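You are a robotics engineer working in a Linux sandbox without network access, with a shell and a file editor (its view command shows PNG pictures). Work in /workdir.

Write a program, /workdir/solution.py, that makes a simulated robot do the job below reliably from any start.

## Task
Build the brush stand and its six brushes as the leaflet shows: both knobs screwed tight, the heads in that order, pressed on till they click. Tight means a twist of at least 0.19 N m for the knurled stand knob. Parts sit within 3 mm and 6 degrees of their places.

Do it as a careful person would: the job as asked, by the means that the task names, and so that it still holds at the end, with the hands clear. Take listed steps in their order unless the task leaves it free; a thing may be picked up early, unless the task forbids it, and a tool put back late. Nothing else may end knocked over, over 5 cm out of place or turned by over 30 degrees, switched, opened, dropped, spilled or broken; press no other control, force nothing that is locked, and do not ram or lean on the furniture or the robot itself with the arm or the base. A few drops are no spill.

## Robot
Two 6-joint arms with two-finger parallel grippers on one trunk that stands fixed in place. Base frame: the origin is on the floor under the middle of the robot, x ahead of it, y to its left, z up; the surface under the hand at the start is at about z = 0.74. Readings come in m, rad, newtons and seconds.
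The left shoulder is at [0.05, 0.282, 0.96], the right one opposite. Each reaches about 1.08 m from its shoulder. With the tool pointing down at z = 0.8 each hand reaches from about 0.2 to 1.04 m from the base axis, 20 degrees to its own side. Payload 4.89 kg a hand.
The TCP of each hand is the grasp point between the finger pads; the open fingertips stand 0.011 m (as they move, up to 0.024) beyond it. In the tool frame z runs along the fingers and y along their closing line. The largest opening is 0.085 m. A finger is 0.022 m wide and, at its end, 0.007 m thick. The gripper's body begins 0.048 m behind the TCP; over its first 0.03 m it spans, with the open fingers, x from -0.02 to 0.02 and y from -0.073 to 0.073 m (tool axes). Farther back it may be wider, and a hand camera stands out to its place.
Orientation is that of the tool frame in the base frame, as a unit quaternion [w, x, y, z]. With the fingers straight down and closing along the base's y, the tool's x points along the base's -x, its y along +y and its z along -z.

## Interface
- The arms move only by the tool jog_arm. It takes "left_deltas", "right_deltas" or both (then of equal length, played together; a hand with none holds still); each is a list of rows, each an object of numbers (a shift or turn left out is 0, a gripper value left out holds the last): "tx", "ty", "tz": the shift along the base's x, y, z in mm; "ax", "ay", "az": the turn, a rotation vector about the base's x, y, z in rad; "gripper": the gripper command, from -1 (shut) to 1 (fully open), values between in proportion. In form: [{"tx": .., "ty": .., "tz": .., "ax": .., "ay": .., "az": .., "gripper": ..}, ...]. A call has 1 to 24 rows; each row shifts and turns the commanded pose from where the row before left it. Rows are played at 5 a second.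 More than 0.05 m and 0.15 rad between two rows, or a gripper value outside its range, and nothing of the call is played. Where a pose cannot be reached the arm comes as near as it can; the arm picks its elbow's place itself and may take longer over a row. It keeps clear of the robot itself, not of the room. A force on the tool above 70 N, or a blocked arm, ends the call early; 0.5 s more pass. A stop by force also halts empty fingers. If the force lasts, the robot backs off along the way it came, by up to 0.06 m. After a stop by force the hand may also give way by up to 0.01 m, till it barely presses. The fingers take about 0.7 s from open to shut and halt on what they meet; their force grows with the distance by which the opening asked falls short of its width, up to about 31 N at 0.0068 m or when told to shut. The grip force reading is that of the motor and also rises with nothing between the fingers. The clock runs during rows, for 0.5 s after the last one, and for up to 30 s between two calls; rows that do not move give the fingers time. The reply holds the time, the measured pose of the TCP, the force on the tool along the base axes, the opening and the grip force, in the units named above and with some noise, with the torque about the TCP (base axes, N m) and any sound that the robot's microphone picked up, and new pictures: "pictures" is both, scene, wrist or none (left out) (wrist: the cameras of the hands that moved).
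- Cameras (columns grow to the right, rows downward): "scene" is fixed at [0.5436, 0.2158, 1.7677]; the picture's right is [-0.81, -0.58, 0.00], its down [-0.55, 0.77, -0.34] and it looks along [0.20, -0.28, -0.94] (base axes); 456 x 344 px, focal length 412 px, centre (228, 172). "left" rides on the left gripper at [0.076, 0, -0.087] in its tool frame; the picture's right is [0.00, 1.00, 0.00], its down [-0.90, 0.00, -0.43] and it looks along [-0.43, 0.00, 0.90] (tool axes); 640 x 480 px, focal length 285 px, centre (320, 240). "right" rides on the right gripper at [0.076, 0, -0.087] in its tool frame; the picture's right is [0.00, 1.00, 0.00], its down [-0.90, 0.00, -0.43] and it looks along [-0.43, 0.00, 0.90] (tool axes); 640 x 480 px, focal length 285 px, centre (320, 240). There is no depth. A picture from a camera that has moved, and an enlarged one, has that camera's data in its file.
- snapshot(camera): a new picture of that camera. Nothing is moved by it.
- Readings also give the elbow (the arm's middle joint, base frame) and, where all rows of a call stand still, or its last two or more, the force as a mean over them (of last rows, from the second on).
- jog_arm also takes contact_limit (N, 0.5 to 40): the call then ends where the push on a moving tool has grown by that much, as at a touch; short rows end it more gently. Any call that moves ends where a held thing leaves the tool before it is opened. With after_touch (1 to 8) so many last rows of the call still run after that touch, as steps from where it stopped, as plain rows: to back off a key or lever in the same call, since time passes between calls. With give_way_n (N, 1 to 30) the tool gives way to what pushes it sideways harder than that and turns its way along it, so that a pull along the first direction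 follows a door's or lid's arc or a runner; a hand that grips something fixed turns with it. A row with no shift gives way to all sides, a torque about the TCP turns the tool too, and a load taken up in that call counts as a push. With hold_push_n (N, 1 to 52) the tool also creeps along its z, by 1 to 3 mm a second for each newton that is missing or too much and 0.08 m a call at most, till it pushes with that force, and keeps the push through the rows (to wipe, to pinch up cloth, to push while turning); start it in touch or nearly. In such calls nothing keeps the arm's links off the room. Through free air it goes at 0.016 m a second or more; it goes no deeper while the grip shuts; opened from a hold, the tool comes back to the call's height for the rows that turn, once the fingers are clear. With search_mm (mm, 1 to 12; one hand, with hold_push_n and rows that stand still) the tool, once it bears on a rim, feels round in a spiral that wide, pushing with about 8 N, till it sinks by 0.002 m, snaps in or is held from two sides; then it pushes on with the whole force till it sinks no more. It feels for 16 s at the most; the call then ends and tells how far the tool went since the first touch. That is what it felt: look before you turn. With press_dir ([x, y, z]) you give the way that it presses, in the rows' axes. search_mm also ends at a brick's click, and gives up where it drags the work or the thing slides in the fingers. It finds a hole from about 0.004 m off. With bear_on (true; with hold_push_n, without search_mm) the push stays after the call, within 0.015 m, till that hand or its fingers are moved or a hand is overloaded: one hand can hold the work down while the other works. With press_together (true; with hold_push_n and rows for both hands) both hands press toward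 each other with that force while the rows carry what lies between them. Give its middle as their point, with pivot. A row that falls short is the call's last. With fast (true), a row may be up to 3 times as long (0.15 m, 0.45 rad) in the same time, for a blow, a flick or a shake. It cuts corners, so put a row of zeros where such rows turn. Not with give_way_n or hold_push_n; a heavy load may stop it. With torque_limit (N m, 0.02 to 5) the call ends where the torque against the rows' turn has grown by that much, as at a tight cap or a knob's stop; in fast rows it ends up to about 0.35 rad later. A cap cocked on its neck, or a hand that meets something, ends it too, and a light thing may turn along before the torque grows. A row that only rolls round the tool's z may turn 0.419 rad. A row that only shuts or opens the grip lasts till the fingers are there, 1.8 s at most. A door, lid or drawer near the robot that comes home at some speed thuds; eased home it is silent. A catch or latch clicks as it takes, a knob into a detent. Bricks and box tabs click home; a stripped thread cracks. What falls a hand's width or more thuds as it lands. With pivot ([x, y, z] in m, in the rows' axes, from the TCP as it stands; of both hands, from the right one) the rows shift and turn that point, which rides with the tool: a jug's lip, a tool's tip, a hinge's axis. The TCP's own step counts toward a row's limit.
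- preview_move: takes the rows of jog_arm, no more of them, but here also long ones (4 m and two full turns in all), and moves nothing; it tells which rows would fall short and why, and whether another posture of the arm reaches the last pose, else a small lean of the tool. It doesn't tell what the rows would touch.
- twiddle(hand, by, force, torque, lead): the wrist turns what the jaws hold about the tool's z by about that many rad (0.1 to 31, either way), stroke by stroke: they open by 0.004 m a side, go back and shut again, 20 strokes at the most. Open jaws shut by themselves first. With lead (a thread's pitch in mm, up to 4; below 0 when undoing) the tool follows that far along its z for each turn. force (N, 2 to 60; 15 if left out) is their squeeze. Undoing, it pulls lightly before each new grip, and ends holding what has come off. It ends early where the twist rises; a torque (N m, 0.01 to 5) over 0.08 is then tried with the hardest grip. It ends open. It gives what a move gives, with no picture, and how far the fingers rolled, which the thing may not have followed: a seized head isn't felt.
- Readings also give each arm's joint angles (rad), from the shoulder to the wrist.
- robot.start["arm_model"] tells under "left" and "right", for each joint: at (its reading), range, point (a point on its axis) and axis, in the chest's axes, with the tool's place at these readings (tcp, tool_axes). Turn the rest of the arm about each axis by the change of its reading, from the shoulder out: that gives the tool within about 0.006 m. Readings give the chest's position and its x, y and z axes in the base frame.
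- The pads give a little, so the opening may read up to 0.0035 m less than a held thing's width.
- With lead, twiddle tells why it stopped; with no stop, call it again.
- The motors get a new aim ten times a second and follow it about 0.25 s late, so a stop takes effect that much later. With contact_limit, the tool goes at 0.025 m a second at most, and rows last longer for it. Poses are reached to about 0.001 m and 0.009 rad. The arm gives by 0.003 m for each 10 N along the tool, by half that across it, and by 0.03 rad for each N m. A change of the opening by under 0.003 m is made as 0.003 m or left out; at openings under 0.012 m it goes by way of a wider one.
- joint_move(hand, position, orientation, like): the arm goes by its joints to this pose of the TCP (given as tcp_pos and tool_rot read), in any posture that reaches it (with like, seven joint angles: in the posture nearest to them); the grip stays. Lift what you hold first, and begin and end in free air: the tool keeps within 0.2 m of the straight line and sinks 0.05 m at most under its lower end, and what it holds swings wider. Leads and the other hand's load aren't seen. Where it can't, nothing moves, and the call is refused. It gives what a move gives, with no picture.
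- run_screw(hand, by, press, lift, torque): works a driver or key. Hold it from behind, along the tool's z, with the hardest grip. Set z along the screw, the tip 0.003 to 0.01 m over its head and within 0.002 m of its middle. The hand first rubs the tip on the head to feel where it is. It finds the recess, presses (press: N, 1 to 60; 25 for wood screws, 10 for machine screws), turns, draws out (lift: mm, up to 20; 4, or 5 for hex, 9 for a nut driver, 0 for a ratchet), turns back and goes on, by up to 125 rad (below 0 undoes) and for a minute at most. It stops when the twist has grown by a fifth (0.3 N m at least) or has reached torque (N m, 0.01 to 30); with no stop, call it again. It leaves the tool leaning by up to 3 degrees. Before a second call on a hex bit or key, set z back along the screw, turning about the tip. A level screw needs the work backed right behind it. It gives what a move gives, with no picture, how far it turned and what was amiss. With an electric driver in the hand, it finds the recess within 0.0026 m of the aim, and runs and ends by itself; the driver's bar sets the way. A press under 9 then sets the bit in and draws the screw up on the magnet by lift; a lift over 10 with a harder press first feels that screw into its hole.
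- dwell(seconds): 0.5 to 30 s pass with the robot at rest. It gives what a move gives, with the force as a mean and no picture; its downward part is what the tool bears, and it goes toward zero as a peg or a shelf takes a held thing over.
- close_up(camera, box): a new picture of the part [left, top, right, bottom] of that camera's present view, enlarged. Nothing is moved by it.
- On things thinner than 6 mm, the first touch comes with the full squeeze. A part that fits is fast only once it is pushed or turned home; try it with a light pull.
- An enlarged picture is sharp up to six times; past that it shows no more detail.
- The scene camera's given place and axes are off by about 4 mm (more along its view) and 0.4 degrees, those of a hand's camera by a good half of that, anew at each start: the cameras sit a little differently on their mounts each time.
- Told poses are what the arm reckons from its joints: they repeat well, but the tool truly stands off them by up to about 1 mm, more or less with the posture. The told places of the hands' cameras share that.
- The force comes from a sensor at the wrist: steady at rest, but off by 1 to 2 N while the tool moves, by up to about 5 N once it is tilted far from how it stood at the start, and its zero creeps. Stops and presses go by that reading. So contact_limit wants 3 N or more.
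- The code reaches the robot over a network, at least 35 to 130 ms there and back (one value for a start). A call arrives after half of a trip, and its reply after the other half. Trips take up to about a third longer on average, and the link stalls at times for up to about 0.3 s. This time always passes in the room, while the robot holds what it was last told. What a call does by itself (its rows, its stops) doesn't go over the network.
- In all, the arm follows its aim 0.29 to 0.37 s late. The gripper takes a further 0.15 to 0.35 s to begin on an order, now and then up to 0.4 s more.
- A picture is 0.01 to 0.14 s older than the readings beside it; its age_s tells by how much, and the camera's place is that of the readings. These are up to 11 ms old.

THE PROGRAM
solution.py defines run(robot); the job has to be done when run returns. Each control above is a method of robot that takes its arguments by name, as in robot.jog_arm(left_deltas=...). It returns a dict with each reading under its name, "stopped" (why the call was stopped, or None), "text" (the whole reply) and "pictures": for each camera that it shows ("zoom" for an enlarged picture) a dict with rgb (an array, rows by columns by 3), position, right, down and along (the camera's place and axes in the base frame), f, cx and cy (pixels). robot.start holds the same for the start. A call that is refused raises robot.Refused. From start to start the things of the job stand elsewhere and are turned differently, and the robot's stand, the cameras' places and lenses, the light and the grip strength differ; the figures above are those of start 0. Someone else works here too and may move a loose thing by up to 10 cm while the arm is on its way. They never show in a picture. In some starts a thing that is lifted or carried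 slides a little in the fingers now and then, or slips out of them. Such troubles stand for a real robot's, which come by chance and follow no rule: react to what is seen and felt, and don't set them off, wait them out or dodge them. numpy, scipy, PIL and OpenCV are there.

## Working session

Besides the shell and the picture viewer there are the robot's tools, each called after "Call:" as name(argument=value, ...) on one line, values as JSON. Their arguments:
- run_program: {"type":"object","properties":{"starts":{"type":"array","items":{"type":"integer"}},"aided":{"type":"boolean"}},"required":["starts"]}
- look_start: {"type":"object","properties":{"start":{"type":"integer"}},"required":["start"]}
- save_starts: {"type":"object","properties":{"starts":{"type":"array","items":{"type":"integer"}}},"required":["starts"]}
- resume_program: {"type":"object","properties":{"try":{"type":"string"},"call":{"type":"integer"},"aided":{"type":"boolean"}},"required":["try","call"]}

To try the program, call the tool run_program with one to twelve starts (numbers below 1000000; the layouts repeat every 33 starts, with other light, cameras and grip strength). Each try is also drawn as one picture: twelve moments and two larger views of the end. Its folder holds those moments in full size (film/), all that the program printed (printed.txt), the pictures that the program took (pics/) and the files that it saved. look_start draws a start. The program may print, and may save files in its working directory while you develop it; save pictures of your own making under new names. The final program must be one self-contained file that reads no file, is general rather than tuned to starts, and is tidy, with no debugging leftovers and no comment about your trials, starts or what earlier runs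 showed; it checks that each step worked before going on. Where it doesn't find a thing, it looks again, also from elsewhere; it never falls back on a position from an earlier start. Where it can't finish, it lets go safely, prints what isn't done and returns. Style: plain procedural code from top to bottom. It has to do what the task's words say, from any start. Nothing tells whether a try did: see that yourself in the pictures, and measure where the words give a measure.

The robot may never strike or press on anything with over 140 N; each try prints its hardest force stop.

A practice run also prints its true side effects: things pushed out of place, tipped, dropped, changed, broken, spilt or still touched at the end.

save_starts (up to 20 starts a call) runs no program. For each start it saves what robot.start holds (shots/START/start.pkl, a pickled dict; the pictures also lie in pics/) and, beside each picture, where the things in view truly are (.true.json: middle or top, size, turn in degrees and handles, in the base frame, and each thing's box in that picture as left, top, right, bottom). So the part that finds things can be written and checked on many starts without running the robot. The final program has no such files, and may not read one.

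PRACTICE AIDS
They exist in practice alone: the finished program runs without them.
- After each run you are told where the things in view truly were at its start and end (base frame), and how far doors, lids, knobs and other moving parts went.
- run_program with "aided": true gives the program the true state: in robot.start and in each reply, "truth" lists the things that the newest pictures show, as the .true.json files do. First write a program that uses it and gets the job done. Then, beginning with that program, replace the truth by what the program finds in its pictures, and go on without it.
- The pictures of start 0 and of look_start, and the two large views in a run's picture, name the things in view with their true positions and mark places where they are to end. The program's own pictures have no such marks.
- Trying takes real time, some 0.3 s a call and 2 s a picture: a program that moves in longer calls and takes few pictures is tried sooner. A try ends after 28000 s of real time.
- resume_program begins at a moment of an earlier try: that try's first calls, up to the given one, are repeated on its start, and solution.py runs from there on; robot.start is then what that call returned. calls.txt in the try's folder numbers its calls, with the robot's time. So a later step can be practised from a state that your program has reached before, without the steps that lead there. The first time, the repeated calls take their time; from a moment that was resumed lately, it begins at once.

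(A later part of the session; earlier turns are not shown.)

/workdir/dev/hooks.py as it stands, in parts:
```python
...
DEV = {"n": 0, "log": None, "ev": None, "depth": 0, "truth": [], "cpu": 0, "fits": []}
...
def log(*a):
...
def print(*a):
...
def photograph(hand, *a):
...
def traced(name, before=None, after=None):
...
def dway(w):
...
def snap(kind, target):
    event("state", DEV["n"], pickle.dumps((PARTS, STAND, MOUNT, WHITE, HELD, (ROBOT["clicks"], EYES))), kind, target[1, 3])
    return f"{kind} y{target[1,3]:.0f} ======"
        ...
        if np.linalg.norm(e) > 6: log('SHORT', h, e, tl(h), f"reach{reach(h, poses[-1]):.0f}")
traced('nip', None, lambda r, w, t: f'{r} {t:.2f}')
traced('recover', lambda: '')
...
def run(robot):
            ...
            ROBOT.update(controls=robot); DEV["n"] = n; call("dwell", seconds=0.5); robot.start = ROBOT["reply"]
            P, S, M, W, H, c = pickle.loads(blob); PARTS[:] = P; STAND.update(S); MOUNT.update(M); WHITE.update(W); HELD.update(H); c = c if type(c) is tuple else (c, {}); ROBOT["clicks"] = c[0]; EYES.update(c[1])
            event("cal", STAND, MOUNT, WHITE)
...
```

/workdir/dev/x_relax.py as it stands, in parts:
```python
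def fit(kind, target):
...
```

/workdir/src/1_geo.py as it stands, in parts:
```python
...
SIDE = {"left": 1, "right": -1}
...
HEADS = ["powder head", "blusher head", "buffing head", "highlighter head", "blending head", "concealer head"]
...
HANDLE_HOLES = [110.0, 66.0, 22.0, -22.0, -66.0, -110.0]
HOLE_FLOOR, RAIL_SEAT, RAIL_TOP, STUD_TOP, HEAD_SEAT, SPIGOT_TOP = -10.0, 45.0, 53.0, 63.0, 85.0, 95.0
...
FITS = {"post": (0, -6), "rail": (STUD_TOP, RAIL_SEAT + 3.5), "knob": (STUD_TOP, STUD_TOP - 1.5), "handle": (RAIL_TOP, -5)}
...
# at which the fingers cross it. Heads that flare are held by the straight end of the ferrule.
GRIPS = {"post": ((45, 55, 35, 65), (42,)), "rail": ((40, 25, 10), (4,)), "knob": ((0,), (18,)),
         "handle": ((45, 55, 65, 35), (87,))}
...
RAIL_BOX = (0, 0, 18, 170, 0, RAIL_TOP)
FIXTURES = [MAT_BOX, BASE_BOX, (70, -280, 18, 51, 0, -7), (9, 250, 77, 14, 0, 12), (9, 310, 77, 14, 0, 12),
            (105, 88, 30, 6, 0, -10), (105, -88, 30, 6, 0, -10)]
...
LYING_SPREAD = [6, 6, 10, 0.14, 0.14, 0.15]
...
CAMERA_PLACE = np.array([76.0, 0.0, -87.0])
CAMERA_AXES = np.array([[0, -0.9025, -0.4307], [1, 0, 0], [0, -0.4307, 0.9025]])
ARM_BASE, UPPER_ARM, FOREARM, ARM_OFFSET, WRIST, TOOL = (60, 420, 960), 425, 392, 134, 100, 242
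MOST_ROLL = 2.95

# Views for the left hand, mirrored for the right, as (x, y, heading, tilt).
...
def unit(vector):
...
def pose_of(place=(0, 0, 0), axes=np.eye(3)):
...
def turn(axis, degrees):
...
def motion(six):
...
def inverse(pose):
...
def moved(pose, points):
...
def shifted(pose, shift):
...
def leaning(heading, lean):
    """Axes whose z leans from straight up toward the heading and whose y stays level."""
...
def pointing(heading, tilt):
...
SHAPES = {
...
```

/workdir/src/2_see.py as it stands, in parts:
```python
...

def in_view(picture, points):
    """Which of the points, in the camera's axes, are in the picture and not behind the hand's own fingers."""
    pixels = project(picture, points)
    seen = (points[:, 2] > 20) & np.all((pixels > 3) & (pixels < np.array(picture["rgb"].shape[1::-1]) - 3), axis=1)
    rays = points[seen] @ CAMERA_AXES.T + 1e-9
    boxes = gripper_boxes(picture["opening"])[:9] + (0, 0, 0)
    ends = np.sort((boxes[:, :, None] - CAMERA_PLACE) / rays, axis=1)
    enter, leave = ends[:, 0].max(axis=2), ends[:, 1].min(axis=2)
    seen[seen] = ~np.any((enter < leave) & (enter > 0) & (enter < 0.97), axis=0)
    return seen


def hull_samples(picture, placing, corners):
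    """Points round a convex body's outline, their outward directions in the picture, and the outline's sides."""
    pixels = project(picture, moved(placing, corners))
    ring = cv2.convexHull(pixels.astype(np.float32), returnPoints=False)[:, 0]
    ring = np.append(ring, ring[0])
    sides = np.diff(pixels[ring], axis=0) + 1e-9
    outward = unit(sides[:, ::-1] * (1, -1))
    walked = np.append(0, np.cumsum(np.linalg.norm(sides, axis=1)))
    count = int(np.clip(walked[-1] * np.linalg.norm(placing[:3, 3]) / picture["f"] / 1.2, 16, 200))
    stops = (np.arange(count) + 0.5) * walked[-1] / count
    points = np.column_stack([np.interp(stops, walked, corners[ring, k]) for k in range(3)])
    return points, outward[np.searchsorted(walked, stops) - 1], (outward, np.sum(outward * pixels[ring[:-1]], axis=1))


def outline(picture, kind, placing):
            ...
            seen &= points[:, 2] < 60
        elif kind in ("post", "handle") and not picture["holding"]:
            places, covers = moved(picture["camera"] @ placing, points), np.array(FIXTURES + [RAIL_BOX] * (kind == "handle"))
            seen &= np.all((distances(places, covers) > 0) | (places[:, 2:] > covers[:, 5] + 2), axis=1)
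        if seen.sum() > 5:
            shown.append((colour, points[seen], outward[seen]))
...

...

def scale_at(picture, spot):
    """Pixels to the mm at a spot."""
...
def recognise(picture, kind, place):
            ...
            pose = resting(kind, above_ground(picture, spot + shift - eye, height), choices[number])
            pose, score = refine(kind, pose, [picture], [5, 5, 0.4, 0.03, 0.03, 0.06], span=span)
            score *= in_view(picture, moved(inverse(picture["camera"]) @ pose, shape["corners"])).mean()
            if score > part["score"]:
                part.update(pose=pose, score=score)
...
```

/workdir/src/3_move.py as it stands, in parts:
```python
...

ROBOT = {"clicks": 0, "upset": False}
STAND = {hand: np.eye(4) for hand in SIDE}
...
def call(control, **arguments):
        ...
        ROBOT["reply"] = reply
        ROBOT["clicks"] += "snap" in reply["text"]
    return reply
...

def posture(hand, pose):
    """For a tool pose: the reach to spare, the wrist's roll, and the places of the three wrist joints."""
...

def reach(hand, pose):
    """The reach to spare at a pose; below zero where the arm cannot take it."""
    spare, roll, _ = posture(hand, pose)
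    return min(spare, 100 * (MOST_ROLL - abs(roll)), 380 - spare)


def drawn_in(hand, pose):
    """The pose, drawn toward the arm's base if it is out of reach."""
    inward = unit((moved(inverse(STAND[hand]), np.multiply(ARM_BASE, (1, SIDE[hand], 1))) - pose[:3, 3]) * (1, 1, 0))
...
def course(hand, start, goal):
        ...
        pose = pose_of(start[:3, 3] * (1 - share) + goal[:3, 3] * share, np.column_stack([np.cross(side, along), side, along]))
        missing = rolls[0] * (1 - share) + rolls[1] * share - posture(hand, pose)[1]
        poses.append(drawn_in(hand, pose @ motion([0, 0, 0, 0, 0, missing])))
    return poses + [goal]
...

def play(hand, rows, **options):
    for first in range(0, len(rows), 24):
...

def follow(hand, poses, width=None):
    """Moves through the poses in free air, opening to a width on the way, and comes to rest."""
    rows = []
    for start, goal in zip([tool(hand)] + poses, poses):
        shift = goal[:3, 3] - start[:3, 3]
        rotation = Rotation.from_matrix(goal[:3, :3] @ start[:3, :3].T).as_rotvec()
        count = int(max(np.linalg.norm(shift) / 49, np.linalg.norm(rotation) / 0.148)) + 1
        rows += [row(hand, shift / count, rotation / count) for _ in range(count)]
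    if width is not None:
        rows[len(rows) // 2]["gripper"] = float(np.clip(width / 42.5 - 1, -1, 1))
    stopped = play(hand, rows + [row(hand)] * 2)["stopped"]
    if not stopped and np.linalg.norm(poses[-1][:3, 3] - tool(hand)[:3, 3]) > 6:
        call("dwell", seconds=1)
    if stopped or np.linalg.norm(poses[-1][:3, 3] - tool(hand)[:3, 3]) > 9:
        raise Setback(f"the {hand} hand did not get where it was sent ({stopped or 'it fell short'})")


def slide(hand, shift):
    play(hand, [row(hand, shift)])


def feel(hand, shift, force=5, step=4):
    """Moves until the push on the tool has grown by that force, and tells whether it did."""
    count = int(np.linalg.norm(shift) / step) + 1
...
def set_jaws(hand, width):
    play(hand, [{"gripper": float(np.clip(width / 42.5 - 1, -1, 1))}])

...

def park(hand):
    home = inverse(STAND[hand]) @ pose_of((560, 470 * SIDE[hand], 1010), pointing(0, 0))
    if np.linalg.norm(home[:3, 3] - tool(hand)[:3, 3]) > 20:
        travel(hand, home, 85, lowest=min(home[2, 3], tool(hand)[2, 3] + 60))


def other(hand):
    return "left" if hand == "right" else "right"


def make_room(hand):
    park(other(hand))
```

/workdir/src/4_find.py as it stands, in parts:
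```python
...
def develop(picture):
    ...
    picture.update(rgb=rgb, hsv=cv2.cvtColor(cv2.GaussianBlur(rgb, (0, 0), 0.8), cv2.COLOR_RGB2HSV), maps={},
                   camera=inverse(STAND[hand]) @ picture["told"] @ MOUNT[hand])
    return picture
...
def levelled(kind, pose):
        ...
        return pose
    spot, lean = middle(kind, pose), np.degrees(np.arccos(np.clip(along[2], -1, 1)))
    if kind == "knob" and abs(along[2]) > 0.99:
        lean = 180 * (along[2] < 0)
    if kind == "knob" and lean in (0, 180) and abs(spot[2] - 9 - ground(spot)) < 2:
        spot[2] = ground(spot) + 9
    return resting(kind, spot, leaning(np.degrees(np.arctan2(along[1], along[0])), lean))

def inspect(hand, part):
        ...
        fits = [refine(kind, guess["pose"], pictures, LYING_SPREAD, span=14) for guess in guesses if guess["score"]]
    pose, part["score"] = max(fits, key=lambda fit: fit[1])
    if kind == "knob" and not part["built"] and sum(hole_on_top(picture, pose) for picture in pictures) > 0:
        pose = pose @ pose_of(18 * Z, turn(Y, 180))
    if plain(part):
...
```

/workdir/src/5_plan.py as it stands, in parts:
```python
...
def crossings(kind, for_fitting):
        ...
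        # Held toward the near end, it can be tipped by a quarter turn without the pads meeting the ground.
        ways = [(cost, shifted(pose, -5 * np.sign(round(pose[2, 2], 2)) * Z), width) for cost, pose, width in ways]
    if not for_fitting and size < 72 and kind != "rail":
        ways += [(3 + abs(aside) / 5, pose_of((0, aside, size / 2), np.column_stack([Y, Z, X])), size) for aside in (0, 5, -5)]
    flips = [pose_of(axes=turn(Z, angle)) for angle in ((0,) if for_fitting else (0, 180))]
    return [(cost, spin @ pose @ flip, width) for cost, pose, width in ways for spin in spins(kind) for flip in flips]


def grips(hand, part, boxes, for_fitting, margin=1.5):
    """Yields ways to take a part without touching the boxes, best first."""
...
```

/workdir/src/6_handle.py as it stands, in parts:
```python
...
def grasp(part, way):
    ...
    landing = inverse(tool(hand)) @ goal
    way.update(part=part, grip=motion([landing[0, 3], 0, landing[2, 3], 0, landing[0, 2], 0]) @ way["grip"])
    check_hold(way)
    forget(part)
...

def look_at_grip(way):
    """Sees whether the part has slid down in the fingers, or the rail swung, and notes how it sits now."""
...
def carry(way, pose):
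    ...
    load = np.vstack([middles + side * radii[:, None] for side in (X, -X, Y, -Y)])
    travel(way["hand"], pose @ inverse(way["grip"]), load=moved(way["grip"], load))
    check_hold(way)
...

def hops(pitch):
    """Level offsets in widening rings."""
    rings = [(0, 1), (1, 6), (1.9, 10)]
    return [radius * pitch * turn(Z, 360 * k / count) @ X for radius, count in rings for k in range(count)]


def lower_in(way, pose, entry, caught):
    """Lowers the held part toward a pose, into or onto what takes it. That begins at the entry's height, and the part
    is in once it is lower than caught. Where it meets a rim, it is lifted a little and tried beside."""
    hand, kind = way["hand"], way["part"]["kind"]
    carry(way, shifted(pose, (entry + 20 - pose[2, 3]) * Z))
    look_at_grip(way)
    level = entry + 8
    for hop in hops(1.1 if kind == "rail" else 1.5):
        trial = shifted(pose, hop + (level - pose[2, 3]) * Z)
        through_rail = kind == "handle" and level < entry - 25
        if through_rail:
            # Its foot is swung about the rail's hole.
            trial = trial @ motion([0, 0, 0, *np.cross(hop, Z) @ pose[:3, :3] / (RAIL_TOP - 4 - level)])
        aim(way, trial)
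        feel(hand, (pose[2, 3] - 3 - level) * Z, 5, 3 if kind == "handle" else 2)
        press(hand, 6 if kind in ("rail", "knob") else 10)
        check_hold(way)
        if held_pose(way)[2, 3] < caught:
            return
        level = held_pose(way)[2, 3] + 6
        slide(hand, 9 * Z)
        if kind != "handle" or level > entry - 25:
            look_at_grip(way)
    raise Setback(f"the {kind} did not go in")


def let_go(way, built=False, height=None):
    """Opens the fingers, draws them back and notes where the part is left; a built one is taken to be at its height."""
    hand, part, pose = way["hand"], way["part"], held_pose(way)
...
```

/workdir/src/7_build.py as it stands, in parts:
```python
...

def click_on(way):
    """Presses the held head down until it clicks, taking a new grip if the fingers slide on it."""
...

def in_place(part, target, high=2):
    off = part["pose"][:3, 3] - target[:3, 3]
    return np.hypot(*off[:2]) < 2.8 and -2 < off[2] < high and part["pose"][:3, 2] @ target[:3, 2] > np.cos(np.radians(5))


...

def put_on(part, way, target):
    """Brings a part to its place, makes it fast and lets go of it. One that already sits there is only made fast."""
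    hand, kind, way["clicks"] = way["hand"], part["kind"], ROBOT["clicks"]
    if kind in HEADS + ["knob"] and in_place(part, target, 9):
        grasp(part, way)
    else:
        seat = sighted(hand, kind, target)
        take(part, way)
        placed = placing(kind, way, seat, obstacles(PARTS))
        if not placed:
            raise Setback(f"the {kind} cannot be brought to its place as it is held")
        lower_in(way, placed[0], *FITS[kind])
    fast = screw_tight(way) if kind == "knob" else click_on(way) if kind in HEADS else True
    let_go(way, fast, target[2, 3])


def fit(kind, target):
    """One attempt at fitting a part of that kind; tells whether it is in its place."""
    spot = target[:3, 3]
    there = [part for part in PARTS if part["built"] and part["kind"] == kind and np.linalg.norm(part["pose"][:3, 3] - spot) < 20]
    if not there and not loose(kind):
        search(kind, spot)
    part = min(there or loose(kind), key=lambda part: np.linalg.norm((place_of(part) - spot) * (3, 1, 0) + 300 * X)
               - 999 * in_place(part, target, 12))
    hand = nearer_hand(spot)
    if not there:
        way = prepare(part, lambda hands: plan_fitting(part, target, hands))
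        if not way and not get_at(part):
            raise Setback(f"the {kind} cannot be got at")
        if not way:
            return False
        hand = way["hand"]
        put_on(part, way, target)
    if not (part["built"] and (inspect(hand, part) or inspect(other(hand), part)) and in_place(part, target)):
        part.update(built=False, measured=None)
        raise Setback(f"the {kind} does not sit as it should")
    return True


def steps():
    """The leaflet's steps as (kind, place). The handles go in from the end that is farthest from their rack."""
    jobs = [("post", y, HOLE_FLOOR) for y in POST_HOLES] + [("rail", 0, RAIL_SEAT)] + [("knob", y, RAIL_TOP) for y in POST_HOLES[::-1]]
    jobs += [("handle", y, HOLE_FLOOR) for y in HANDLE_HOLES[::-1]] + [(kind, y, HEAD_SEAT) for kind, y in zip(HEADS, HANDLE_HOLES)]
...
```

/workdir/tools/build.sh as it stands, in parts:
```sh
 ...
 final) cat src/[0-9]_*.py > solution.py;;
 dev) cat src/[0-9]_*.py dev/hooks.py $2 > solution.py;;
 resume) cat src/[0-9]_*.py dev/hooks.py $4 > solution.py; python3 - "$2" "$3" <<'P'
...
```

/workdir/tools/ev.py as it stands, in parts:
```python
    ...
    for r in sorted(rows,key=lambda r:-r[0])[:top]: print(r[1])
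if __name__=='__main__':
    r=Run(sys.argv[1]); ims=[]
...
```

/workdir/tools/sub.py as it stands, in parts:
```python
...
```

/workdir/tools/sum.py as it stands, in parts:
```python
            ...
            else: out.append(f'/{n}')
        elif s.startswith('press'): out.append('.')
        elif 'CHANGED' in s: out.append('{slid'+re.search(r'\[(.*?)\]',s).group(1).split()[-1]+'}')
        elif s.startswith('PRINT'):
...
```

```bash
cd /workdir; cut -c5-200 runs/037_start37/log.txt
```

```text
   1192 at z92.4 x-15.1 Fz-1.9 open26.3 tz-0.306
   1194 shut z92.2 x-15.1 Fz-2.2 open15.8 tz-0.306
   1197 pressed False time_s: 1197.3 z87.8 x-15.6 Fz16.7 open15.1 tz-0.287
   1198 dwell z87.8 x-15.6 Fz16.8 open15.1 tz-0.287
   1199 dwell z87.8 x-15.6 Fz16.9 open15.1 tz-0.287
   1201 dwell z87.8 x-15.6 Fz17.0 open15.1 tz-0.287
   1202 open z87.0 x-15.2 Fz-1.4 open25.9 tz-0.285
   1203 dwell z87.1 x-15.2 Fz-1.3 open25.9 tz-0.285
   1204 dwell z87.1 x-15.2 Fz-1.4 open25.9 tz-0.285
   1206 dwell z87.1 x-15.2 Fz-1.5 open25.9 tz-0.285
   1208 SHORT right [-0.3  0.1  8.4] tool[-15.3  21.9  83.7] z[ 94.2   0.2 -33.4] y[ -0.1 100.    0.3] reach167
   1208 at z83.7 x-15.3 Fz-1.8 open25.9 tz-0.334
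   1210 shut z83.7 x-15.4 Fz-1.7 open15.1 tz-0.336
   1213 pressed False time_s: 1213.3 z78.3 x-16.1 Fz14.6 open14.8 tz-0.318
   1214 lift z78.6 x-16.2 Fz5.1 open14.8 tz-0.328
   1216 open z78.6 x-16.3 Fz-1.7 open25.9 tz-0.325
   1217 dwell z78.7 x-16.3 Fz-1.5 open25.9 tz-0.325
   1218 dwell z78.7 x-16.3 Fz-1.7 open25.9 tz-0.325
   1219 dwell z78.7 x-16.3 Fz-1.5 open25.9 tz-0.325
   1220 at z89.4 x-15.4 Fz-2.1 open25.9 tz-0.318
   1222 shut z89.4 x-15.4 Fz-2.1 open15.5 tz-0.318
   1223 step z89.2 x-15.5 Fz1.5 open15.5 tz-0.316
   1224 step z89.1 x-15.8 Fz5.1 open15.5 tz-0.313
   1225 step z88.9 x-15.6 Fz9.2 open15.5 tz-0.309
   1226 step z88.5 x-15.3 Fz13.2 open15.1 tz-0.302
   1227 step z88.0 x-15.7 Fz15.3 open15.1 tz-0.301
   1228 step z84.7 x-15.8 Fz14.0 open15.1 tz-0.302
   1229 step z83.6 x-15.8 Fz14.7 open15.1 tz-0.302
   1231 open z82.7 x-14.8 Fz-1.7 open25.9 tz-0.301
   1232 dwell z82.7 x-14.8 Fz-1.9 open25.9 tz-0.301
   1233 dwell z82.7 x-14.7 Fz-1.6 open25.9 tz-0.301
   1234 dwell z82.7 x-14.8 Fz-1.9 open25.9 tz-0.301
   1237 SHORT right [0.3 0.7 7.3] tool[-53.9  21.3  97.1] z[ 94.4   0.  -32.9] y[  0.  100.    0.1] reach135
```

```bash
cd /workdir; cp -r src dev/src_034
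python3 - <<'E'
exec(open('tools/sub.py').read())
subfn('src/2_see.py','in_view','''
def in_view(picture, points):
    """Which of the points, in the camera's axes, are in the picture and not behind a hand."""
    pixels = project(picture, points)
    seen = (points[:, 2] > 20) & np.all((pixels > 3) & (pixels < np.array(picture["rgb"].shape[1::-1]) - 3), axis=1)
    for camera_on_tool, boxes in picture["screens"]:
        rays = points[seen] @ camera_on_tool[:3, :3].T + 1e-9
        ends = np.sort((boxes[:, :, None] - camera_on_tool[:3, 3]) / rays, axis=1)
        enter, leave = ends[:, 0].max(axis=2), ends[:, 1].min(axis=2)
        seen[seen] = ~np.any((enter < leave) & (enter > 0) & (enter < 0.97), axis=0)
    return seen


def uncovered(picture, kind, pose, points):
    """Which of a part's points are neither in a hole nor behind a fixture that rises above its ground."""
    places, eye = moved(pose, points), picture["camera"][:3, 3]
    covers = np.array(FIXTURES + [RAIL_BOX] * (kind == "handle" and pose[2, 2] > 0.9))
    walls = covers[covers[:, 5] > ground(middle(kind, pose))]
    share = (walls[:, 5] - places[:, 2:]) / (eye[2] - places[:, 2:])
    passing = places[:, None, :2] + share[..., None] * (eye - places)[:, None, :2]
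    hidden = np.any(np.all(abs(passing - walls[:, :2]) < walls[:, 2:4], axis=2) & (places[:, 2:] < walls[:, 5] - 3), axis=1)
    if kind in ("post", "handle") and pose[2, 2] > 0.9:
        hidden |= np.any((distances(places, covers) <= 0) & (places[:, 2:] < covers[:, 5] + 2), axis=1)
    return ~hidden
''')
sub('src/2_see.py','''        elif kind in ("post", "handle") and not picture["holding"]:
            places, covers = moved(picture["camera"] @ placing, points), np.array(FIXTURES + [RAIL_BOX] * (kind == "handle"))
            seen &= np.all((distances(places, covers) > 0) | (places[:, 2:] > covers[:, 5] + 2), axis=1)
''','''        elif kind != "base" and not picture["holding"]:
            seen &= uncovered(picture, kind, picture["camera"] @ placing, points)
''')
sub('src/2_see.py','''def scale_at(''','''def steel_end(picture, kind, pose):
    """How plainly the steel end of a post or a handle stands out from what is behind it."""
    placing, step = inverse(picture["camera"]) @ pose, scale_at(picture, middle(kind, pose))
    for colour, points, outward in outline(picture, kind, placing):
        if colour == "steel":
            pixels = project(picture, moved(placing, points))
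            across = np.array([sample(picture["rgb"], pixels + depth * step * outward) for depth in (-2, -1, 0, 1, 2)])
            return np.percentile(np.linalg.norm(np.ptp(across, axis=0), axis=1), 35)
    return 0


def scale_at(''')
sub('src/4_find.py','''                   camera=inverse(STAND[hand]) @ picture["told"] @ MOUNT[hand])''','''                   camera=inverse(STAND[hand]) @ picture["told"] @ MOUNT[hand],
                   screens=[(pose_of(CAMERA_PLACE, CAMERA_AXES) @ MOUNT[hand], gripper_boxes(picture["opening"])[:9])])''')
E
cat > /tmp/t3.py <<'E'
exec(open('/workdir/tools/ev.py').read().split("if __name__")[0])
for run in ('034_start43','034_start53','034_start36'):
    r=Run(run); done=set()
    for e in r.ref:
        if e[1]=='inspect' and e[2]=='post' and abs(e[4][2,2])<0.6 and e[5]>0.4 and tuple(e[6]) not in done:
            done.add(tuple(e[6])); P=[r.pic(n) for n in e[6]]; out=[]
            for pose in (e[4], e[4]@pose_of(55*Z,turn(Y,180))):
                pose,s=refine('post',pose,P,LYING_SPREAD,span=6); out.append(f"{s:.2f} {np.array([steel_end(p,'post',pose) for p in P])}")
            print(run,e[6],e[4][:3,3],out)
r=Run('034_start53')
for n in sorted(r.meta):
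    if 413<n<=428:
        p=r.pic(n)
        for place in patches(p,'copper'):
            q=recognise(p,'post',place)
            if q['score']>0.4: print(n,q['pose'][:3,3],round(q['score'],2),[round(steel_end(p,'post',x),2) for x in (q['pose'],q['pose']@pose_of(55*Z,turn(Y,180)))])
E
python3 /tmp/t3.py
```

```text
034_start43 [417, 419] [  10.61 -258.77   -9.13] ['0.80 [0.09 0.06]', '0.80 [0.28 0.26]']
034_start43 [432, 434] [-184.47 -281.6   -11.89] ['0.78 [0.05 0.04]', '0.75 [0.36 0.39]']
034_start43 [547, 549] [-181.8  -280.49  -12.18] ['0.77 [0.04 0.05]', '0.74 [0.49 0.46]']
034_start43 [555, 557] [-182.29 -279.99  -11.86] ['0.76 [0.05 0.05]', '0.80 [0.42 0.33]']
034_start43 [667, 669] [-181.33 -278.68  -11.95] ['0.78 [0.03 0.05]', '0.78 [0.45 0.34]']
034_start43 [780, 782] [-180.77 -275.36  -11.86] ['0.79 [0.04 0.04]', '0.83 [0.42 0.39]']
034_start43 [785, 787] [-140.98 -236.94  -12.31] ['0.85 [0.39 0.26]', '0.82 [0.07 0.03]']
034_start53 [430, 432] [  15.54 -229.78  -10.51] ['0.99 [0.06 0.05]', '0.99 [0.2  0.45]']
034_start53 [544, 546] [  16.01 -229.97  -10.43] ['0.53 [0.1  0.04]', '0.46 [0.43 0.44]']
034_start53 [660, 662] [  17.11 -228.3   -10.52] ['0.54 [0.11 0.05]', '0.45 [0.45 0.41]']
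034_start53 [670, 672] [  41.2  -233.37    0.07] ['0.83 [0.03 0.17]', '0.83 [0.44 0.27]']
034_start53 [686, 688] [-183.64 -254.58  -12.01] ['0.77 [0.04 0.04]', '0.79 [0.37 0.57]']
034_start53 [694, 696] [-183.55 -254.51  -12.33] ['0.78 [0.04 0.03]', '0.78 [0.51 0.29]']
034_start36 [406, 408] [  16.68 -252.32  -10.98] ['0.79 [0.05 0.05]', '0.79 [0.18 0.21]']
034_start36 [414, 416] [  17.19 -252.24  -14.65] ['0.47 [0.03 0.03]', '0.51 [0.49 0.23]']
034_start36 [422, 424] [  17.44 -252.1   -14.72] ['0.48 [0.03 0.03]', '0.51 [0.46 0.24]']
034_start36 [438, 440] [  22.57 -253.04  -10.  ] ['0.51 [0.04 0.04]', '0.49 [0.37 0.26]']
416 [  17.89 -229.84  -12.28] 0.43 [np.float32(0.28), np.float32(0.18)]
416 [  69.34 -308.94  -20.02] 0.69 [np.float32(0.31), 0]
417 [  17.7  -230.31  -12.59] 0.69 [np.float32(0.06), np.float32(0.19)]
417 [  68.08 -306.79  -19.98] 0.8 [np.float32(0.23), 0]
```

```bash
cd /workdir; python3 - <<'E'
exec(open('tools/sub.py').read())
sub('src/2_see.py','''def scale_at(''','''def end_for_end(kind, pose):
    return pose @ pose_of(SHAPES[kind]["pieces"][0][1][:, 2].max() * Z, turn(Y, 180))


def by_steel_end(kind, pose, score, pictures):
    """A lying post's or handle's pose with the steel end where it shows, and its score in the light of that."""
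    if kind not in ("post", "handle") or pose[2, 2] > 0.9:
        return pose, score
    fits = [(pose, score), refine(kind, end_for_end(kind, pose), pictures, LYING_SPREAD, span=6)]
    shows = [np.mean([steel_end(picture, kind, pose) for picture in pictures]) for pose, _ in fits]
    pose, score = fits[np.argmax(shows)]
    return pose, score * min(max(shows) / 0.18, 1.3)


def scale_at(''')
sub('src/2_see.py','''            pose, score = refine(kind, pose, [picture], [5, 5, 0.4, 0.03, 0.03, 0.06], span=span)
''','''            pose, score = refine(kind, pose, [picture], [5, 5, 0.4, 0.03, 0.03, 0.06], span=span)
            pose, score = by_steel_end(kind, pose, score, [picture])
''')
sub('src/4_find.py','''    pose, part["score"] = max(fits, key=lambda fit: fit[1])
''','''    pose, part["score"] = by_steel_end(kind, *max(fits, key=lambda fit: fit[1]), pictures)
''')
sub('src/4_find.py','''pose = pose @ pose_of(18 * Z, turn(Y, 180))''','''pose = end_for_end(kind, pose)''')

# moving
sub('src/1_geo.py','''MOST_ROLL = 2.95
''','''MOST_ROLL, PARKED = 2.95, (560, 470, 1010)
''')
subfn('src/3_move.py','reach','''
def reach(hand, pose):
    """The reach to spare at a pose; below zero where the arm cannot take it, or the other, parked, is in its way."""
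    spare, roll, joints = posture(hand, pose)
    gaps = np.vstack([joints, pose[:3, 3]]) - home(other(hand))[:3, 3]
    gaps[:, 2] = np.minimum(gaps[:, 2], 0)
    return min(spare, 100 * (MOST_ROLL - abs(roll)), 380 - spare, np.linalg.norm(gaps, axis=1).min() - 200)
''')
sub('src/3_move.py','''def posture(''','''def other(hand):
    return "left" if hand == "right" else "right"


def home(hand):
    return inverse(STAND[hand]) @ pose_of(np.multiply(PARKED, (1, SIDE[hand], 1)), np.diag([-1, 1, -1]))


def posture(''')
subfn('src/3_move.py','park','''
def park(hand):
    if np.linalg.norm(home(hand)[:3, 3] - tool(hand)[:3, 3]) > 20:
        travel(hand, home(hand), 85, lowest=min(home(hand)[2, 3], tool(hand)[2, 3] + 60))
''')
sub('src/3_move.py','''def other(hand):
    return "left" if hand == "right" else "right"


def make_room''','''def make_room''')
subfn('src/3_move.py','follow','''
def follow(hand, poses, width=None):
    """Moves through the poses in free air, opening to a width on the way, and comes to rest. An arm that has given
    way to a force starts from elsewhere than it reads, so what is missing at the end is made up."""
    for _ in range(2):
        rows = []
        for start, goal in zip([tool(hand)] + poses, poses):
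            shift = goal[:3, 3] - start[:3, 3]
            rotation = Rotation.from_matrix(goal[:3, :3] @ start[:3, :3].T).as_rotvec()
            count = int(max(np.linalg.norm(shift) / 49, np.linalg.norm(rotation) / 0.148)) + 1
            rows += [row(hand, shift / count, rotation / count) for _ in range(count)]
        if width is not None:
            rows[len(rows) // 2]["gripper"] = float(np.clip(width / 42.5 - 1, -1, 1))
        stopped, poses = play(hand, rows + [row(hand)] * 2)["stopped"], poses[-1:]
        if stopped:
            raise Setback(f"the {hand} hand was stopped: {stopped}")
        if np.linalg.norm(goal[:3, 3] - tool(hand)[:3, 3]) > 2.5:
            call("dwell", seconds=0.7)
        if np.linalg.norm(goal[:3, 3] - tool(hand)[:3, 3]) < 2.5:
            return
    if np.linalg.norm(goal[:3, 3] - tool(hand)[:3, 3]) > 9:
        raise Setback(f"the {hand} hand did not get where it was sent")
''')
E
grep -n "def look_from" -A5 src/4_find.py
```

```text
36:def look_from(hand, spot, heading, tilt, distance):
37-    pose = drawn_in(hand, viewing(spot, heading, tilt, distance))
38-    room = headroom(body_points(hand, pose, 85), obstacles(PARTS), 15)[0]
39-    travel(hand, drawn_in(hand, shifted(pose, max(20 - room, 0) * Z)), 85)
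40-
41-
```

```bash
cd /workdir; python3 - <<'E'
exec(open('tools/sub.py').read())
subfn('src/3_move.py','follow','''
def rows_through(hand, poses):
    rows = []
    for start, goal in zip([tool(hand)] + poses, poses):
        shift = goal[:3, 3] - start[:3, 3]
        rotation = Rotation.from_matrix(goal[:3, :3] @ start[:3, :3].T).as_rotvec()
        count = int(max(np.linalg.norm(shift) / 49, np.linalg.norm(rotation) / 0.148)) + 1
        rows += [row(hand, shift / count, rotation / count) for _ in range(count)]
    return rows


def missing(hand, pose):
    return np.linalg.norm(pose[:3, 3] - tool(hand)[:3, 3])


def follow(hand, poses, width=None):
    """Moves through the poses in free air, opening to a width on the way, and comes to rest. An arm that has given
    way to a force starts from elsewhere than it reads, so what is missing at the end is gently made up."""
    rows = rows_through(hand, poses)
    if width is not None:
        rows[len(rows) // 2] |= jaws(width)
    stopped = play(hand, rows + [row(hand)] * 2)["stopped"]
    if stopped:
        raise Setback(f"the {hand} hand was stopped: {stopped}")
    if missing(hand, poses[-1]) > 2.5:
        call("dwell", seconds=0.7)
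    if missing(hand, poses[-1]) > 2.5:
        play(hand, rows_through(hand, poses[-1:]), contact_limit=8)
    if missing(hand, poses[-1]) > 9:
        raise Setback(f"the {hand} hand did not get where it was sent")
''')
sub('src/3_move.py','''        missing = rolls[0] * (1 - share) + rolls[1] * share - posture(hand, pose)[1]
        poses.append(drawn_in(hand, pose @ motion([0, 0, 0, 0, 0, missing])))''','''        roll = rolls[0] * (1 - share) + rolls[1] * share - posture(hand, pose)[1]
        poses.append(drawn_in(hand, pose @ motion([0, 0, 0, 0, 0, roll])))''')
sub('src/3_move.py','''def play(''','''def jaws(width):
    return {"gripper": float(np.clip(width / 42.5 - 1, -1, 1))}


def play(''')
sub('src/3_move.py','''    play(hand, [{"gripper": float(np.clip(width / 42.5 - 1, -1, 1))}])''','''    play(hand, [jaws(width)])''')
sub('src/3_move.py','''    if np.linalg.norm(home(hand)[:3, 3] - tool(hand)[:3, 3]) > 20:''','''    if missing(hand, home(hand)) > 20:''')
sub('src/3_move.py','''ROBOT = {"clicks": 0, "upset": False}''','''ROBOT = {"clicked": False, "upset": False}''')
sub('src/3_move.py','''ROBOT["clicks"] += "snap" in reply["text"]''','''ROBOT["clicked"] |= "snap" in reply["text"]''')
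sub('src/3_move.py','''def other(hand):''','''def downward_push(hand):
    return ROBOT["reply"][hand + "_wrist_force"][2]


def other(hand):''')

# handling
sub('src/6_handle.py','''    way.update(part=part, grip=motion([landing[0, 3], 0, landing[2, 3], 0, landing[0, 2], 0]) @ way["grip"])
''','''    way.update(part=part, grip=motion([landing[0, 3], 0, landing[2, 3], 0, landing[0, 2], 0]) @ way["grip"], sure=EYES[hand] == hand)
''')
subfn('src/6_handle.py','look_at_grip','''
def between_pads(hand, spot):
    """A frame at a spot with its y along the hand's closing line and its x level: a held part slips in its x and z."""
    closing = tool(hand)[:3, 1]
    ahead = unit(np.cross(closing, Z))
    return pose_of(spot, np.column_stack([ahead, closing, np.cross(ahead, closing)]))


def look_at_grip(way):
    """Sees whether the part has slid down in the fingers, or the rail swung, and notes how it sits now."""
    hand, kind, before = way["hand"], way["part"]["kind"], held_pose(way)
    check_hold(way)
    if EYES[hand] != hand:
        return
    picture = picture_of(hand, {"kind": kind, "pose": before})
    slip = max(np.arange(-3, 20.0), key=lambda slip: contrast(picture, kind, shifted(before, -slip * Z))[0] - 0.002 * abs(slip))
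    pivot = between_pads(hand, moved(tool(hand), fingertip(way["held"]) * Z))
    spread = [0.05, 0.3, 1.5, 0.002, 0.02 if kind == "rail" else 0.001, 0.002]
    pose, score = refine(kind, shifted(before, -slip * Z), [picture], spread, pivot, 3.5)
    change = moved(pose, SHAPES[kind]["corners"]) - moved(before, SHAPES[kind]["corners"])
    if score < 0.25:
        way["sure"] = False
        if kind not in ("post", "handle"):
            doubt(way["part"], "does not seem to sit well in the fingers")
    elif change[:, 2].min() < -1.8 or change[:, 2].max() > 5:
        way.update(grip=inverse(tool(hand)) @ pose, sure=False)


def look_from_side(way):
    """Lifts an upright part above its neighbours for the other hand's camera, which sees how it has slid and swung."""
    hand, kind, looking, way["sure"] = way["hand"], way["part"]["kind"], other(way["hand"]), True
    if kind in ("rail", "knob") or EYES[looking] != looking:
        return
    level = max(moved(part["pose"], SHAPES[part["kind"]]["corners"])[:, 2].max() for part in PARTS) - 15
    follow(hand, [drawn_in(hand, shifted(tool(hand), max(level - held_pose(way)[2, 3], 15) * Z))])
    pose, across = held_pose(way), tool(hand)[:3, 1] * SIDE[hand] * np.sign(tool(hand)[1, 1])
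    spot = middle(kind, pose)
    look_from(looking, spot, np.degrees(np.arctan2(across[1], across[0])) + 25 * SIDE[looking], 30, 290)
    picture = photograph(looking, spot, SHAPES[kind]["size"] + 70) | {"holding": True}
    picture["screens"].append((inverse(tool(hand)) @ picture["camera"], gripper_boxes(way["held"]) + [[-1.5], [1.5]]))
    park(looking)
    check_hold(way)
    for span in (20, 6):
        pose, score = refine(kind, pose, [picture], [8, 0.3, 8, 0.002, span / 100, 0.002], between_pads(hand, middle(kind, pose)), span)
    if score < 0.4:
        doubt(way["part"], "cannot be made out in the fingers")
    else:
        way["grip"] = inverse(tool(hand)) @ pose
''')
sub('src/6_handle.py','''    travel(way["hand"], pose @ inverse(way["grip"]), load=''','''    make_room(way["hand"])
    travel(way["hand"], pose @ inverse(way["grip"]), load=''')
subfn('src/6_handle.py','hops','''
def hops(pitch):
    """Level offsets in widening rings, with the middle again before each ring."""
    rings = [(0, 2), (1, 6), (0, 1), (1.9, 10)]
    return [radius * pitch * turn(Z, 360 * k / count) @ X for radius, count in rings for k in range(count)]


def as_held(way, target):
    """The target's like pose that suits the way in which the part is held."""
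    placed = placing(way["part"]["kind"], way, target, obstacles(PARTS))
    if not placed:
        raise Setback(f"the {way['part']['kind']} cannot be brought to its place as it is held")
    return placed[0]
''')
subfn('src/6_handle.py','lower_in','''
def lower_in(way, pose, entry, caught):
    """Lowers the held part toward a pose, into or onto what takes it. That begins at the entry's height, and the part
    is in once it is lower than caught. Where it meets a rim, it is lifted a little, looked at and tried beside."""
    hand, kind, level = way["hand"], way["part"]["kind"], entry + 8
    carry(way, shifted(pose, (entry + 20 - pose[2, 3]) * Z))
    for number, hop in enumerate(hops(1.1 if kind == "rail" else 1.5)):
        through_rail = kind == "handle" and level < entry - 25
        if not through_rail:
            look_at_grip(way)
        if not through_rail and (not way["sure"] or number and not hop.any()):
            look_from_side(way)
            pose, level = as_held(way, pose), entry + 8
            aim(way, shifted(pose, (entry + 16 - pose[2, 3]) * Z))
        trial = shifted(pose, hop + (level - pose[2, 3]) * Z)
        if through_rail:
            # Its foot is swung about the rail's hole.
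            trial = trial @ motion([0, 0, 0, *np.cross(hop, Z) @ pose[:3, :3] / (RAIL_TOP - 4 - level)])
        aim(way, trial)
        feel(hand, (pose[2, 3] - 3 - level) * Z, 5, 3 if kind == "handle" else 2)
        press(hand, 6 if kind in ("rail", "knob") else 10)
        check_hold(way)
        if held_pose(way)[2, 3] < caught or kind in HEADS and ROBOT["clicked"]:
            return
        level = held_pose(way)[2, 3] + 6
        slide(hand, 9 * Z)
    raise Setback(f"the {kind} did not go in")
''')
subfn('src/6_handle.py','let_go','''
def ease(hand):
    """Takes back a downward push, by about as much as the arm has given way to it."""
    if downward_push(hand) > 2:
        slide(hand, min(0.4 * downward_push(hand), 9) * Z)


def let_go(way, height=None):
    """Opens the fingers, draws them back and notes where the part is left: at that height, if it is known."""
    hand, part, pose = way["hand"], way["part"], held_pose(way)
    if height is not None:
        pose[2, 3] = height
    part.update(pose=levelled(part["kind"], pose), measured=None)
    del HELD[hand]
    PARTS.append(part)
    if part["kind"] != "knob":
        ease(hand)
    set_jaws(hand, way["held"] + 10)
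    back = -tool(hand)[:3, 2] if pose[2, 2] > 0.9 else Z
    follow(hand, [shifted(tool(hand), 40 * back)])
''')

# building
subfn('src/7_build.py','click_on','''
def bear_down(hand, depth):
    """Presses in short steps until a click is heard, the push is firm or the tool has sunk that deep."""
    lowest = tool(hand)[2, 3] - depth
    for _ in range(16):
        if not ROBOT["clicked"] and downward_push(hand) < 32 and tool(hand)[2, 3] > lowest:
            slide(hand, -2 * Z)


def click_on(way):
    """Presses the held head down until it clicks, taking a new grip if the fingers slide on it."""
    hand, start = way["hand"], tool(way["hand"])
    for attempt in range(2):
        if attempt and not ROBOT["clicked"]:
            set_jaws(hand, way["held"] + 10)
            follow(hand, [start])
            set_jaws(hand, 0)
        bear_down(hand, held_pose(way)[2, 3] - HEAD_SEAT + 3)
    return ROBOT["clicked"]


def press_home(hand, part):
    """Presses a head that sits on its spigot, but would not click, from above with the shut fingers."""
    top = moved(part["pose"], SHAPES[part["kind"]]["size"] * Z)
    make_room(hand)
    travel(hand, pose_of(top + (fingertip(0) + 12) * Z, pointing(0, 0)), 0)
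    if feel(hand, -22 * Z, 4, 2):
        bear_down(hand, 8)
    follow(hand, [shifted(tool(hand), 30 * Z)])


def square_up(hand, part):
    """Squares a head that has clicked on askew: the fingers grip its ferrule and press lightly."""
    axes, held = pointing(0, 72), SHAPES[part["kind"]]["width"]
    pose = pose_of(part["pose"][:3, 3] + 2 * Z + (8 - fingertip(held)) * axes[:, 2], axes)
    make_room(hand)
    travel(hand, shifted(pose, -40 * axes[:, 2]), held + 12)
    follow(hand, [pose])
    set_jaws(hand, 0)
    slide(hand, -6 * Z)
    ease(hand)
    set_jaws(hand, held + 10)
    follow(hand, [shifted(pose, -40 * axes[:, 2])])
''')
sub('src/7_build.py','''def in_place(part, target, high=2):
    off = part["pose"][:3, 3] - target[:3, 3]
    return np.hypot(*off[:2]) < 2.8 and -2 < off[2] < high and part["pose"][:3, 2] @ target[:3, 2] > np.cos(np.radians(5))
''','''def in_place(part, target, high=2, aside=2.8, lean=4.5):
    off = part["pose"][:3, 3] - target[:3, 3]
    return np.hypot(*off[:2]) < aside and -2 < off[2] < high and part["pose"][2, 2] > np.cos(np.radians(lean))
''')
subfn('src/7_build.py','put_on','''
def put_on(part, way, target):
    """Brings a part to its place, makes it fast and lets go of it. A knob that already sits there is only made fast."""
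    kind = part["kind"]
    if kind == "knob" and in_place(part, target, 9):
        grasp(part, way)
    else:
        seat = sighted(way["hand"], kind, target)
        take(part, way)
        lower_in(way, as_held(way, seat), *FITS[kind])
    try:
        part["built"] = screw_tight(way) if kind == "knob" else click_on(way) if kind in HEADS else True
    finally:
        let_go(way, target[2, 3])
''')
subfn('src/7_build.py','fit','''
def fit(kind, target):
    """One attempt at fitting a part of that kind; tells whether it is in its place."""
    spot, hand = target[:3, 3], nearer_hand(target[:3, 3])
    there = [part for part in PARTS if part["built"] and part["kind"] == kind and np.linalg.norm(part["pose"][:3, 3] - spot) < 20]
    if not there and not loose(kind):
        search(kind, spot)
    part = min(there or loose(kind), key=lambda part: np.linalg.norm((place_of(part) - spot) * (3, 1, 0) + 300 * X)
               - 999 * in_place(part, target, 12))
    if kind in HEADS and plain(part) and in_place(part, target, 9, 5, 20):
        (square_up if ROBOT["clicked"] else press_home)(hand, part)
        part["built"] = ROBOT["clicked"]
    elif not there:
        ROBOT["clicked"] = False
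        way = prepare(part, lambda hands: plan_fitting(part, target, hands))
        if not way and not get_at(part):
            raise Setback(f"the {kind} cannot be got at")
        if not way:
            return False
        hand = way["hand"]
        put_on(part, way, target)
    if not ((inspect(hand, part) or inspect(other(hand), part)) and part["built"] and in_place(part, target)):
        part.update(built=False, measured=None)
        raise Setback(f"the {kind} does not sit as it should")
    return True
''')
sub('src/1_geo.py','"post": ((45, 55, 35, 65), (42,))','"post": ((45, 55, 35, 65), (37, 42))')
sub('dev/hooks.py','(ROBOT["clicks"], EYES)','(ROBOT["clicked"], EYES)')
sub('dev/hooks.py','ROBOT["clicks"] = c[0]','ROBOT["clicked"] = bool(c[0])')
sub('dev/hooks.py','''traced('nip',''','''_lfs = look_from_side
def look_from_side(w):
    g = w["grip"]; n = DEV["n"]
    try: _lfs(w)
    finally:
        if DEV["n"] > n:
            a, b = tool(w['hand']) @ g, held_pose(w)
            log('side', w['part']['kind'], [f[:4] for f in DEV["fits"]], b[:3, 3] - a[:3, 3], f"swing{np.degrees(b[0, 2] - a[0, 2]):.1f}"); fits()
_slide = slide
def slide(h, s):
    _slide(h, s)
    import sys
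    if sys._getframe(1).f_code.co_name == 'bear_down': DEV.setdefault("steps", []).append(f"{tool(h)[2,3]:.1f}:{downward_push(h):.0f}")
def steplog(r, *a):
    s = ' '.join(DEV.get("steps", [])); DEV["steps"] = []; return s or None
traced('bear_down', None, steplog)
traced('square_up', lambda h, p: h)
traced('press_home', lambda h, p: h)
traced('nip',''')
sub('tools/sum.py','''        elif 'CHANGED' in s''','''        elif s.startswith('side '): out.append('{side '+' '.join(s[s.index('] [')+3:].replace(']','').split())+'}')
        elif s.startswith('square_up') or s.startswith('press_home'): out.append(f'[{s.split()[0]}@{n}]')
        elif 'CHANGED' in s''')
sub('tools/sum.py',"elif s.startswith('press'):","elif s.startswith('press ->'):")
E
cat > /tmp/t4.py <<'E'
exec(open('/workdir/tools/ev.py').read().split("if __name__")[0])
r=Run('034_start33'); r.state(240); p=loose('knob')[0]
P=[r.pic(240),r.pic(242)]
pose,s=refine('knob',p['pose'],P,LYING_SPREAD,span=14); print(pose[:3,2:].T,s, [hole_on_top(q,pose) for q in P])
for q in P: g=recognise(q,'knob',place_of(p)); print(g['score'],g['pose'][:3,2:].T)
p['pose']=levelled('knob',pose)
boxes=obstacles(others(p))
for m in (1.5,.5): print([dway(w) for w in itertools.islice(grips('right',p,boxes,False,m),4)])
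why('right',p,False,2); print(dway(plan_shifting(p,SIDE)))
for y0 in (-100,0,100):
    for h in SIDE: STAND[h]=pose_of((816,y0,778))
    print([round(reach(nearer_hand(y*Y),pose_of((0,y,200),pointing(0,0)))) for y in HANDLE_HOLES])
E
python3 /tmp/t4.py
```

```text
[[  -0.      0.      1.  ]
 [ 154.14 -334.73  -38.16]] 0.9777471 [np.float64(-0.036098577266237525), np.float64(-0.044510742818506484)]
1.0 [[  -0.01    0.01    1.  ]
 [ 153.94 -334.35  -37.76]]
0.9395800828933716 [[   0.01   -0.01    1.  ]
 [ 153.97 -334.66  -37.91]]
[]
[]
reach76 room-6.8 z[ 0.26  0.02 -0.97] y[-0.07  1.    0.  ] at[ 0.  0. 14.] held26 pt[11.   16.   20.53] box[-30.   0. 171. 370.   0. -20.]
reach-6 room-6.8 z[ 0.26  0.02 -0.97] y[ 0.07 -1.    0.  ] at[ 0.  0. 14.] held26 pt[-11.   -22.5   20.53] box[-30.   0. 171. 370.   0. -20.]
None
[24, 34, 53, 69, 83, 95]
[65, 48, 29, 29, 48, 65]
[95, 83, 69, 53, 34, 24]
```

```bash
cd /workdir; python3 - <<'E'
exec(open('tools/sub.py').read())
sub('src/5_plan.py','''        ways = [(cost, shifted(pose, -5 * np.sign(round(pose[2, 2], 2)) * Z), width) for cost, pose, width in ways]
    if not for_fitting and size < 72 and kind != "rail":
        ways += [(3 + abs(aside) / 5, pose_of((0, aside, size / 2), np.column_stack([Y, Z, X])), size) for aside in (0, 5, -5)]
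''','''        ways = [(cost, shifted(pose, -5 * np.sign(round(pose[2, 2], 2)) * Z), width) for cost, pose, width in ways]
        ways += [(cost + 1, shifted(pose, aside * X), width) for cost, pose, width in ways for aside in (4, -4) if abs(pose[2, 2]) > 0.9]
    if not for_fitting and size < 72 and kind != "rail":
        # Beside a wall it may only be had by its two ends, off centre or askew.
        offsets = [(0, 0), (5, 0), (-5, 0)] + list(itertools.product((0, 3, -3), (11, -11))) * (kind in HEADS)
        ways += [(3 + abs(aside) / 5 + abs(skew) / 6, pose_of((0, aside, size / 2), np.column_stack([Y, Z, X]) @ turn(Z, skew)), size)
                 for aside, skew in offsets]
''')
sub('src/4_find.py','''    spot, lean = middle(kind, pose), np.degrees(np.arccos(np.clip(along[2], -1, 1)))
    if kind == "knob" and abs(along[2]) > 0.99:
        lean = 180 * (along[2] < 0)
    if kind == "knob" and lean in (0, 180) and abs(spot[2] - 9 - ground(spot)) < 2:
        spot[2] = ground(spot) + 9
    return resting(kind, spot, leaning(np.degrees(np.arctan2(along[1], along[0])), lean))''','''    spot, heading, lean = middle(kind, pose), *np.degrees([np.arctan2(along[1], along[0]), np.arccos(np.clip(along[2], -1, 1))])
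    if kind == "knob" and abs(along[2]) > 0.99:
        heading, lean = 0, 180 * (along[2] < 0)
        if abs(spot[2] - 9 - ground(spot)) < 2:
            spot[2] = ground(spot) + 9
    return resting(kind, spot, leaning(heading, lean))''')
E
python3 /tmp/t4.py | tail -8 | head -5
cat > /tmp/t5.py <<'E'
exec(open('/workdir/tools/ev.py').read().split("if __name__")[0])
import time
r=Run('034_start46'); r.state(730); p=loose('blending head')[0]; t=time.time()
print(dway(plan_shifting(p,SIDE)),time.time()-t)
E
python3 /tmp/t5.py
```

```text
['right cost1.0 tcp[-0.    0.   30.04] tilt0 held25.5 w40 ', 'right cost1.0 tcp[ 0.   -0.   30.04] tilt0 held25.5 w40 ', 'right cost2.1 tcp[ 4.    0.   30.04] tilt0 held25.5 w40 ', 'right cost2.1 tcp[ 4.   -0.   30.04] tilt0 held25.5 w40 ']
['right cost1.0 tcp[-0.    0.   30.04] tilt0 held25.5 w40 ', 'right cost1.0 tcp[ 0.   -0.   30.04] tilt0 held25.5 w40 ', 'right cost2.1 tcp[ 4.    0.   30.04] tilt0 held25.5 w40 ', 'right cost2.1 tcp[ 4.   -0.   30.04] tilt0 held25.5 w40 ']
reach71 room8.3 z[ 0.26  0.   -0.97] y[0. 1. 0.] at[ 4.  0. 14.] held26 pt[11.   16.   23.53] box[   0.    0. 2000. 2000.    0.  -38.]
reach7 room11.0 z[ 0.  0. -1.] y[0. 1. 0.] at[ 0.  0. 14.] held26 pt[-11.    16.    23.53] box[   0.    0. 2000. 2000.    0.  -38.]
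right cost1.0 tcp[-0.    0.   30.04] tilt0 held25.5 w40 [-165.     -0.22  -19.  ]
right cost5.5 tcp[-15.03  -3.    26.5 ] tilt90 held53.0 w67 [-178.95  134.73  -11.32] 2.68989896774292
```

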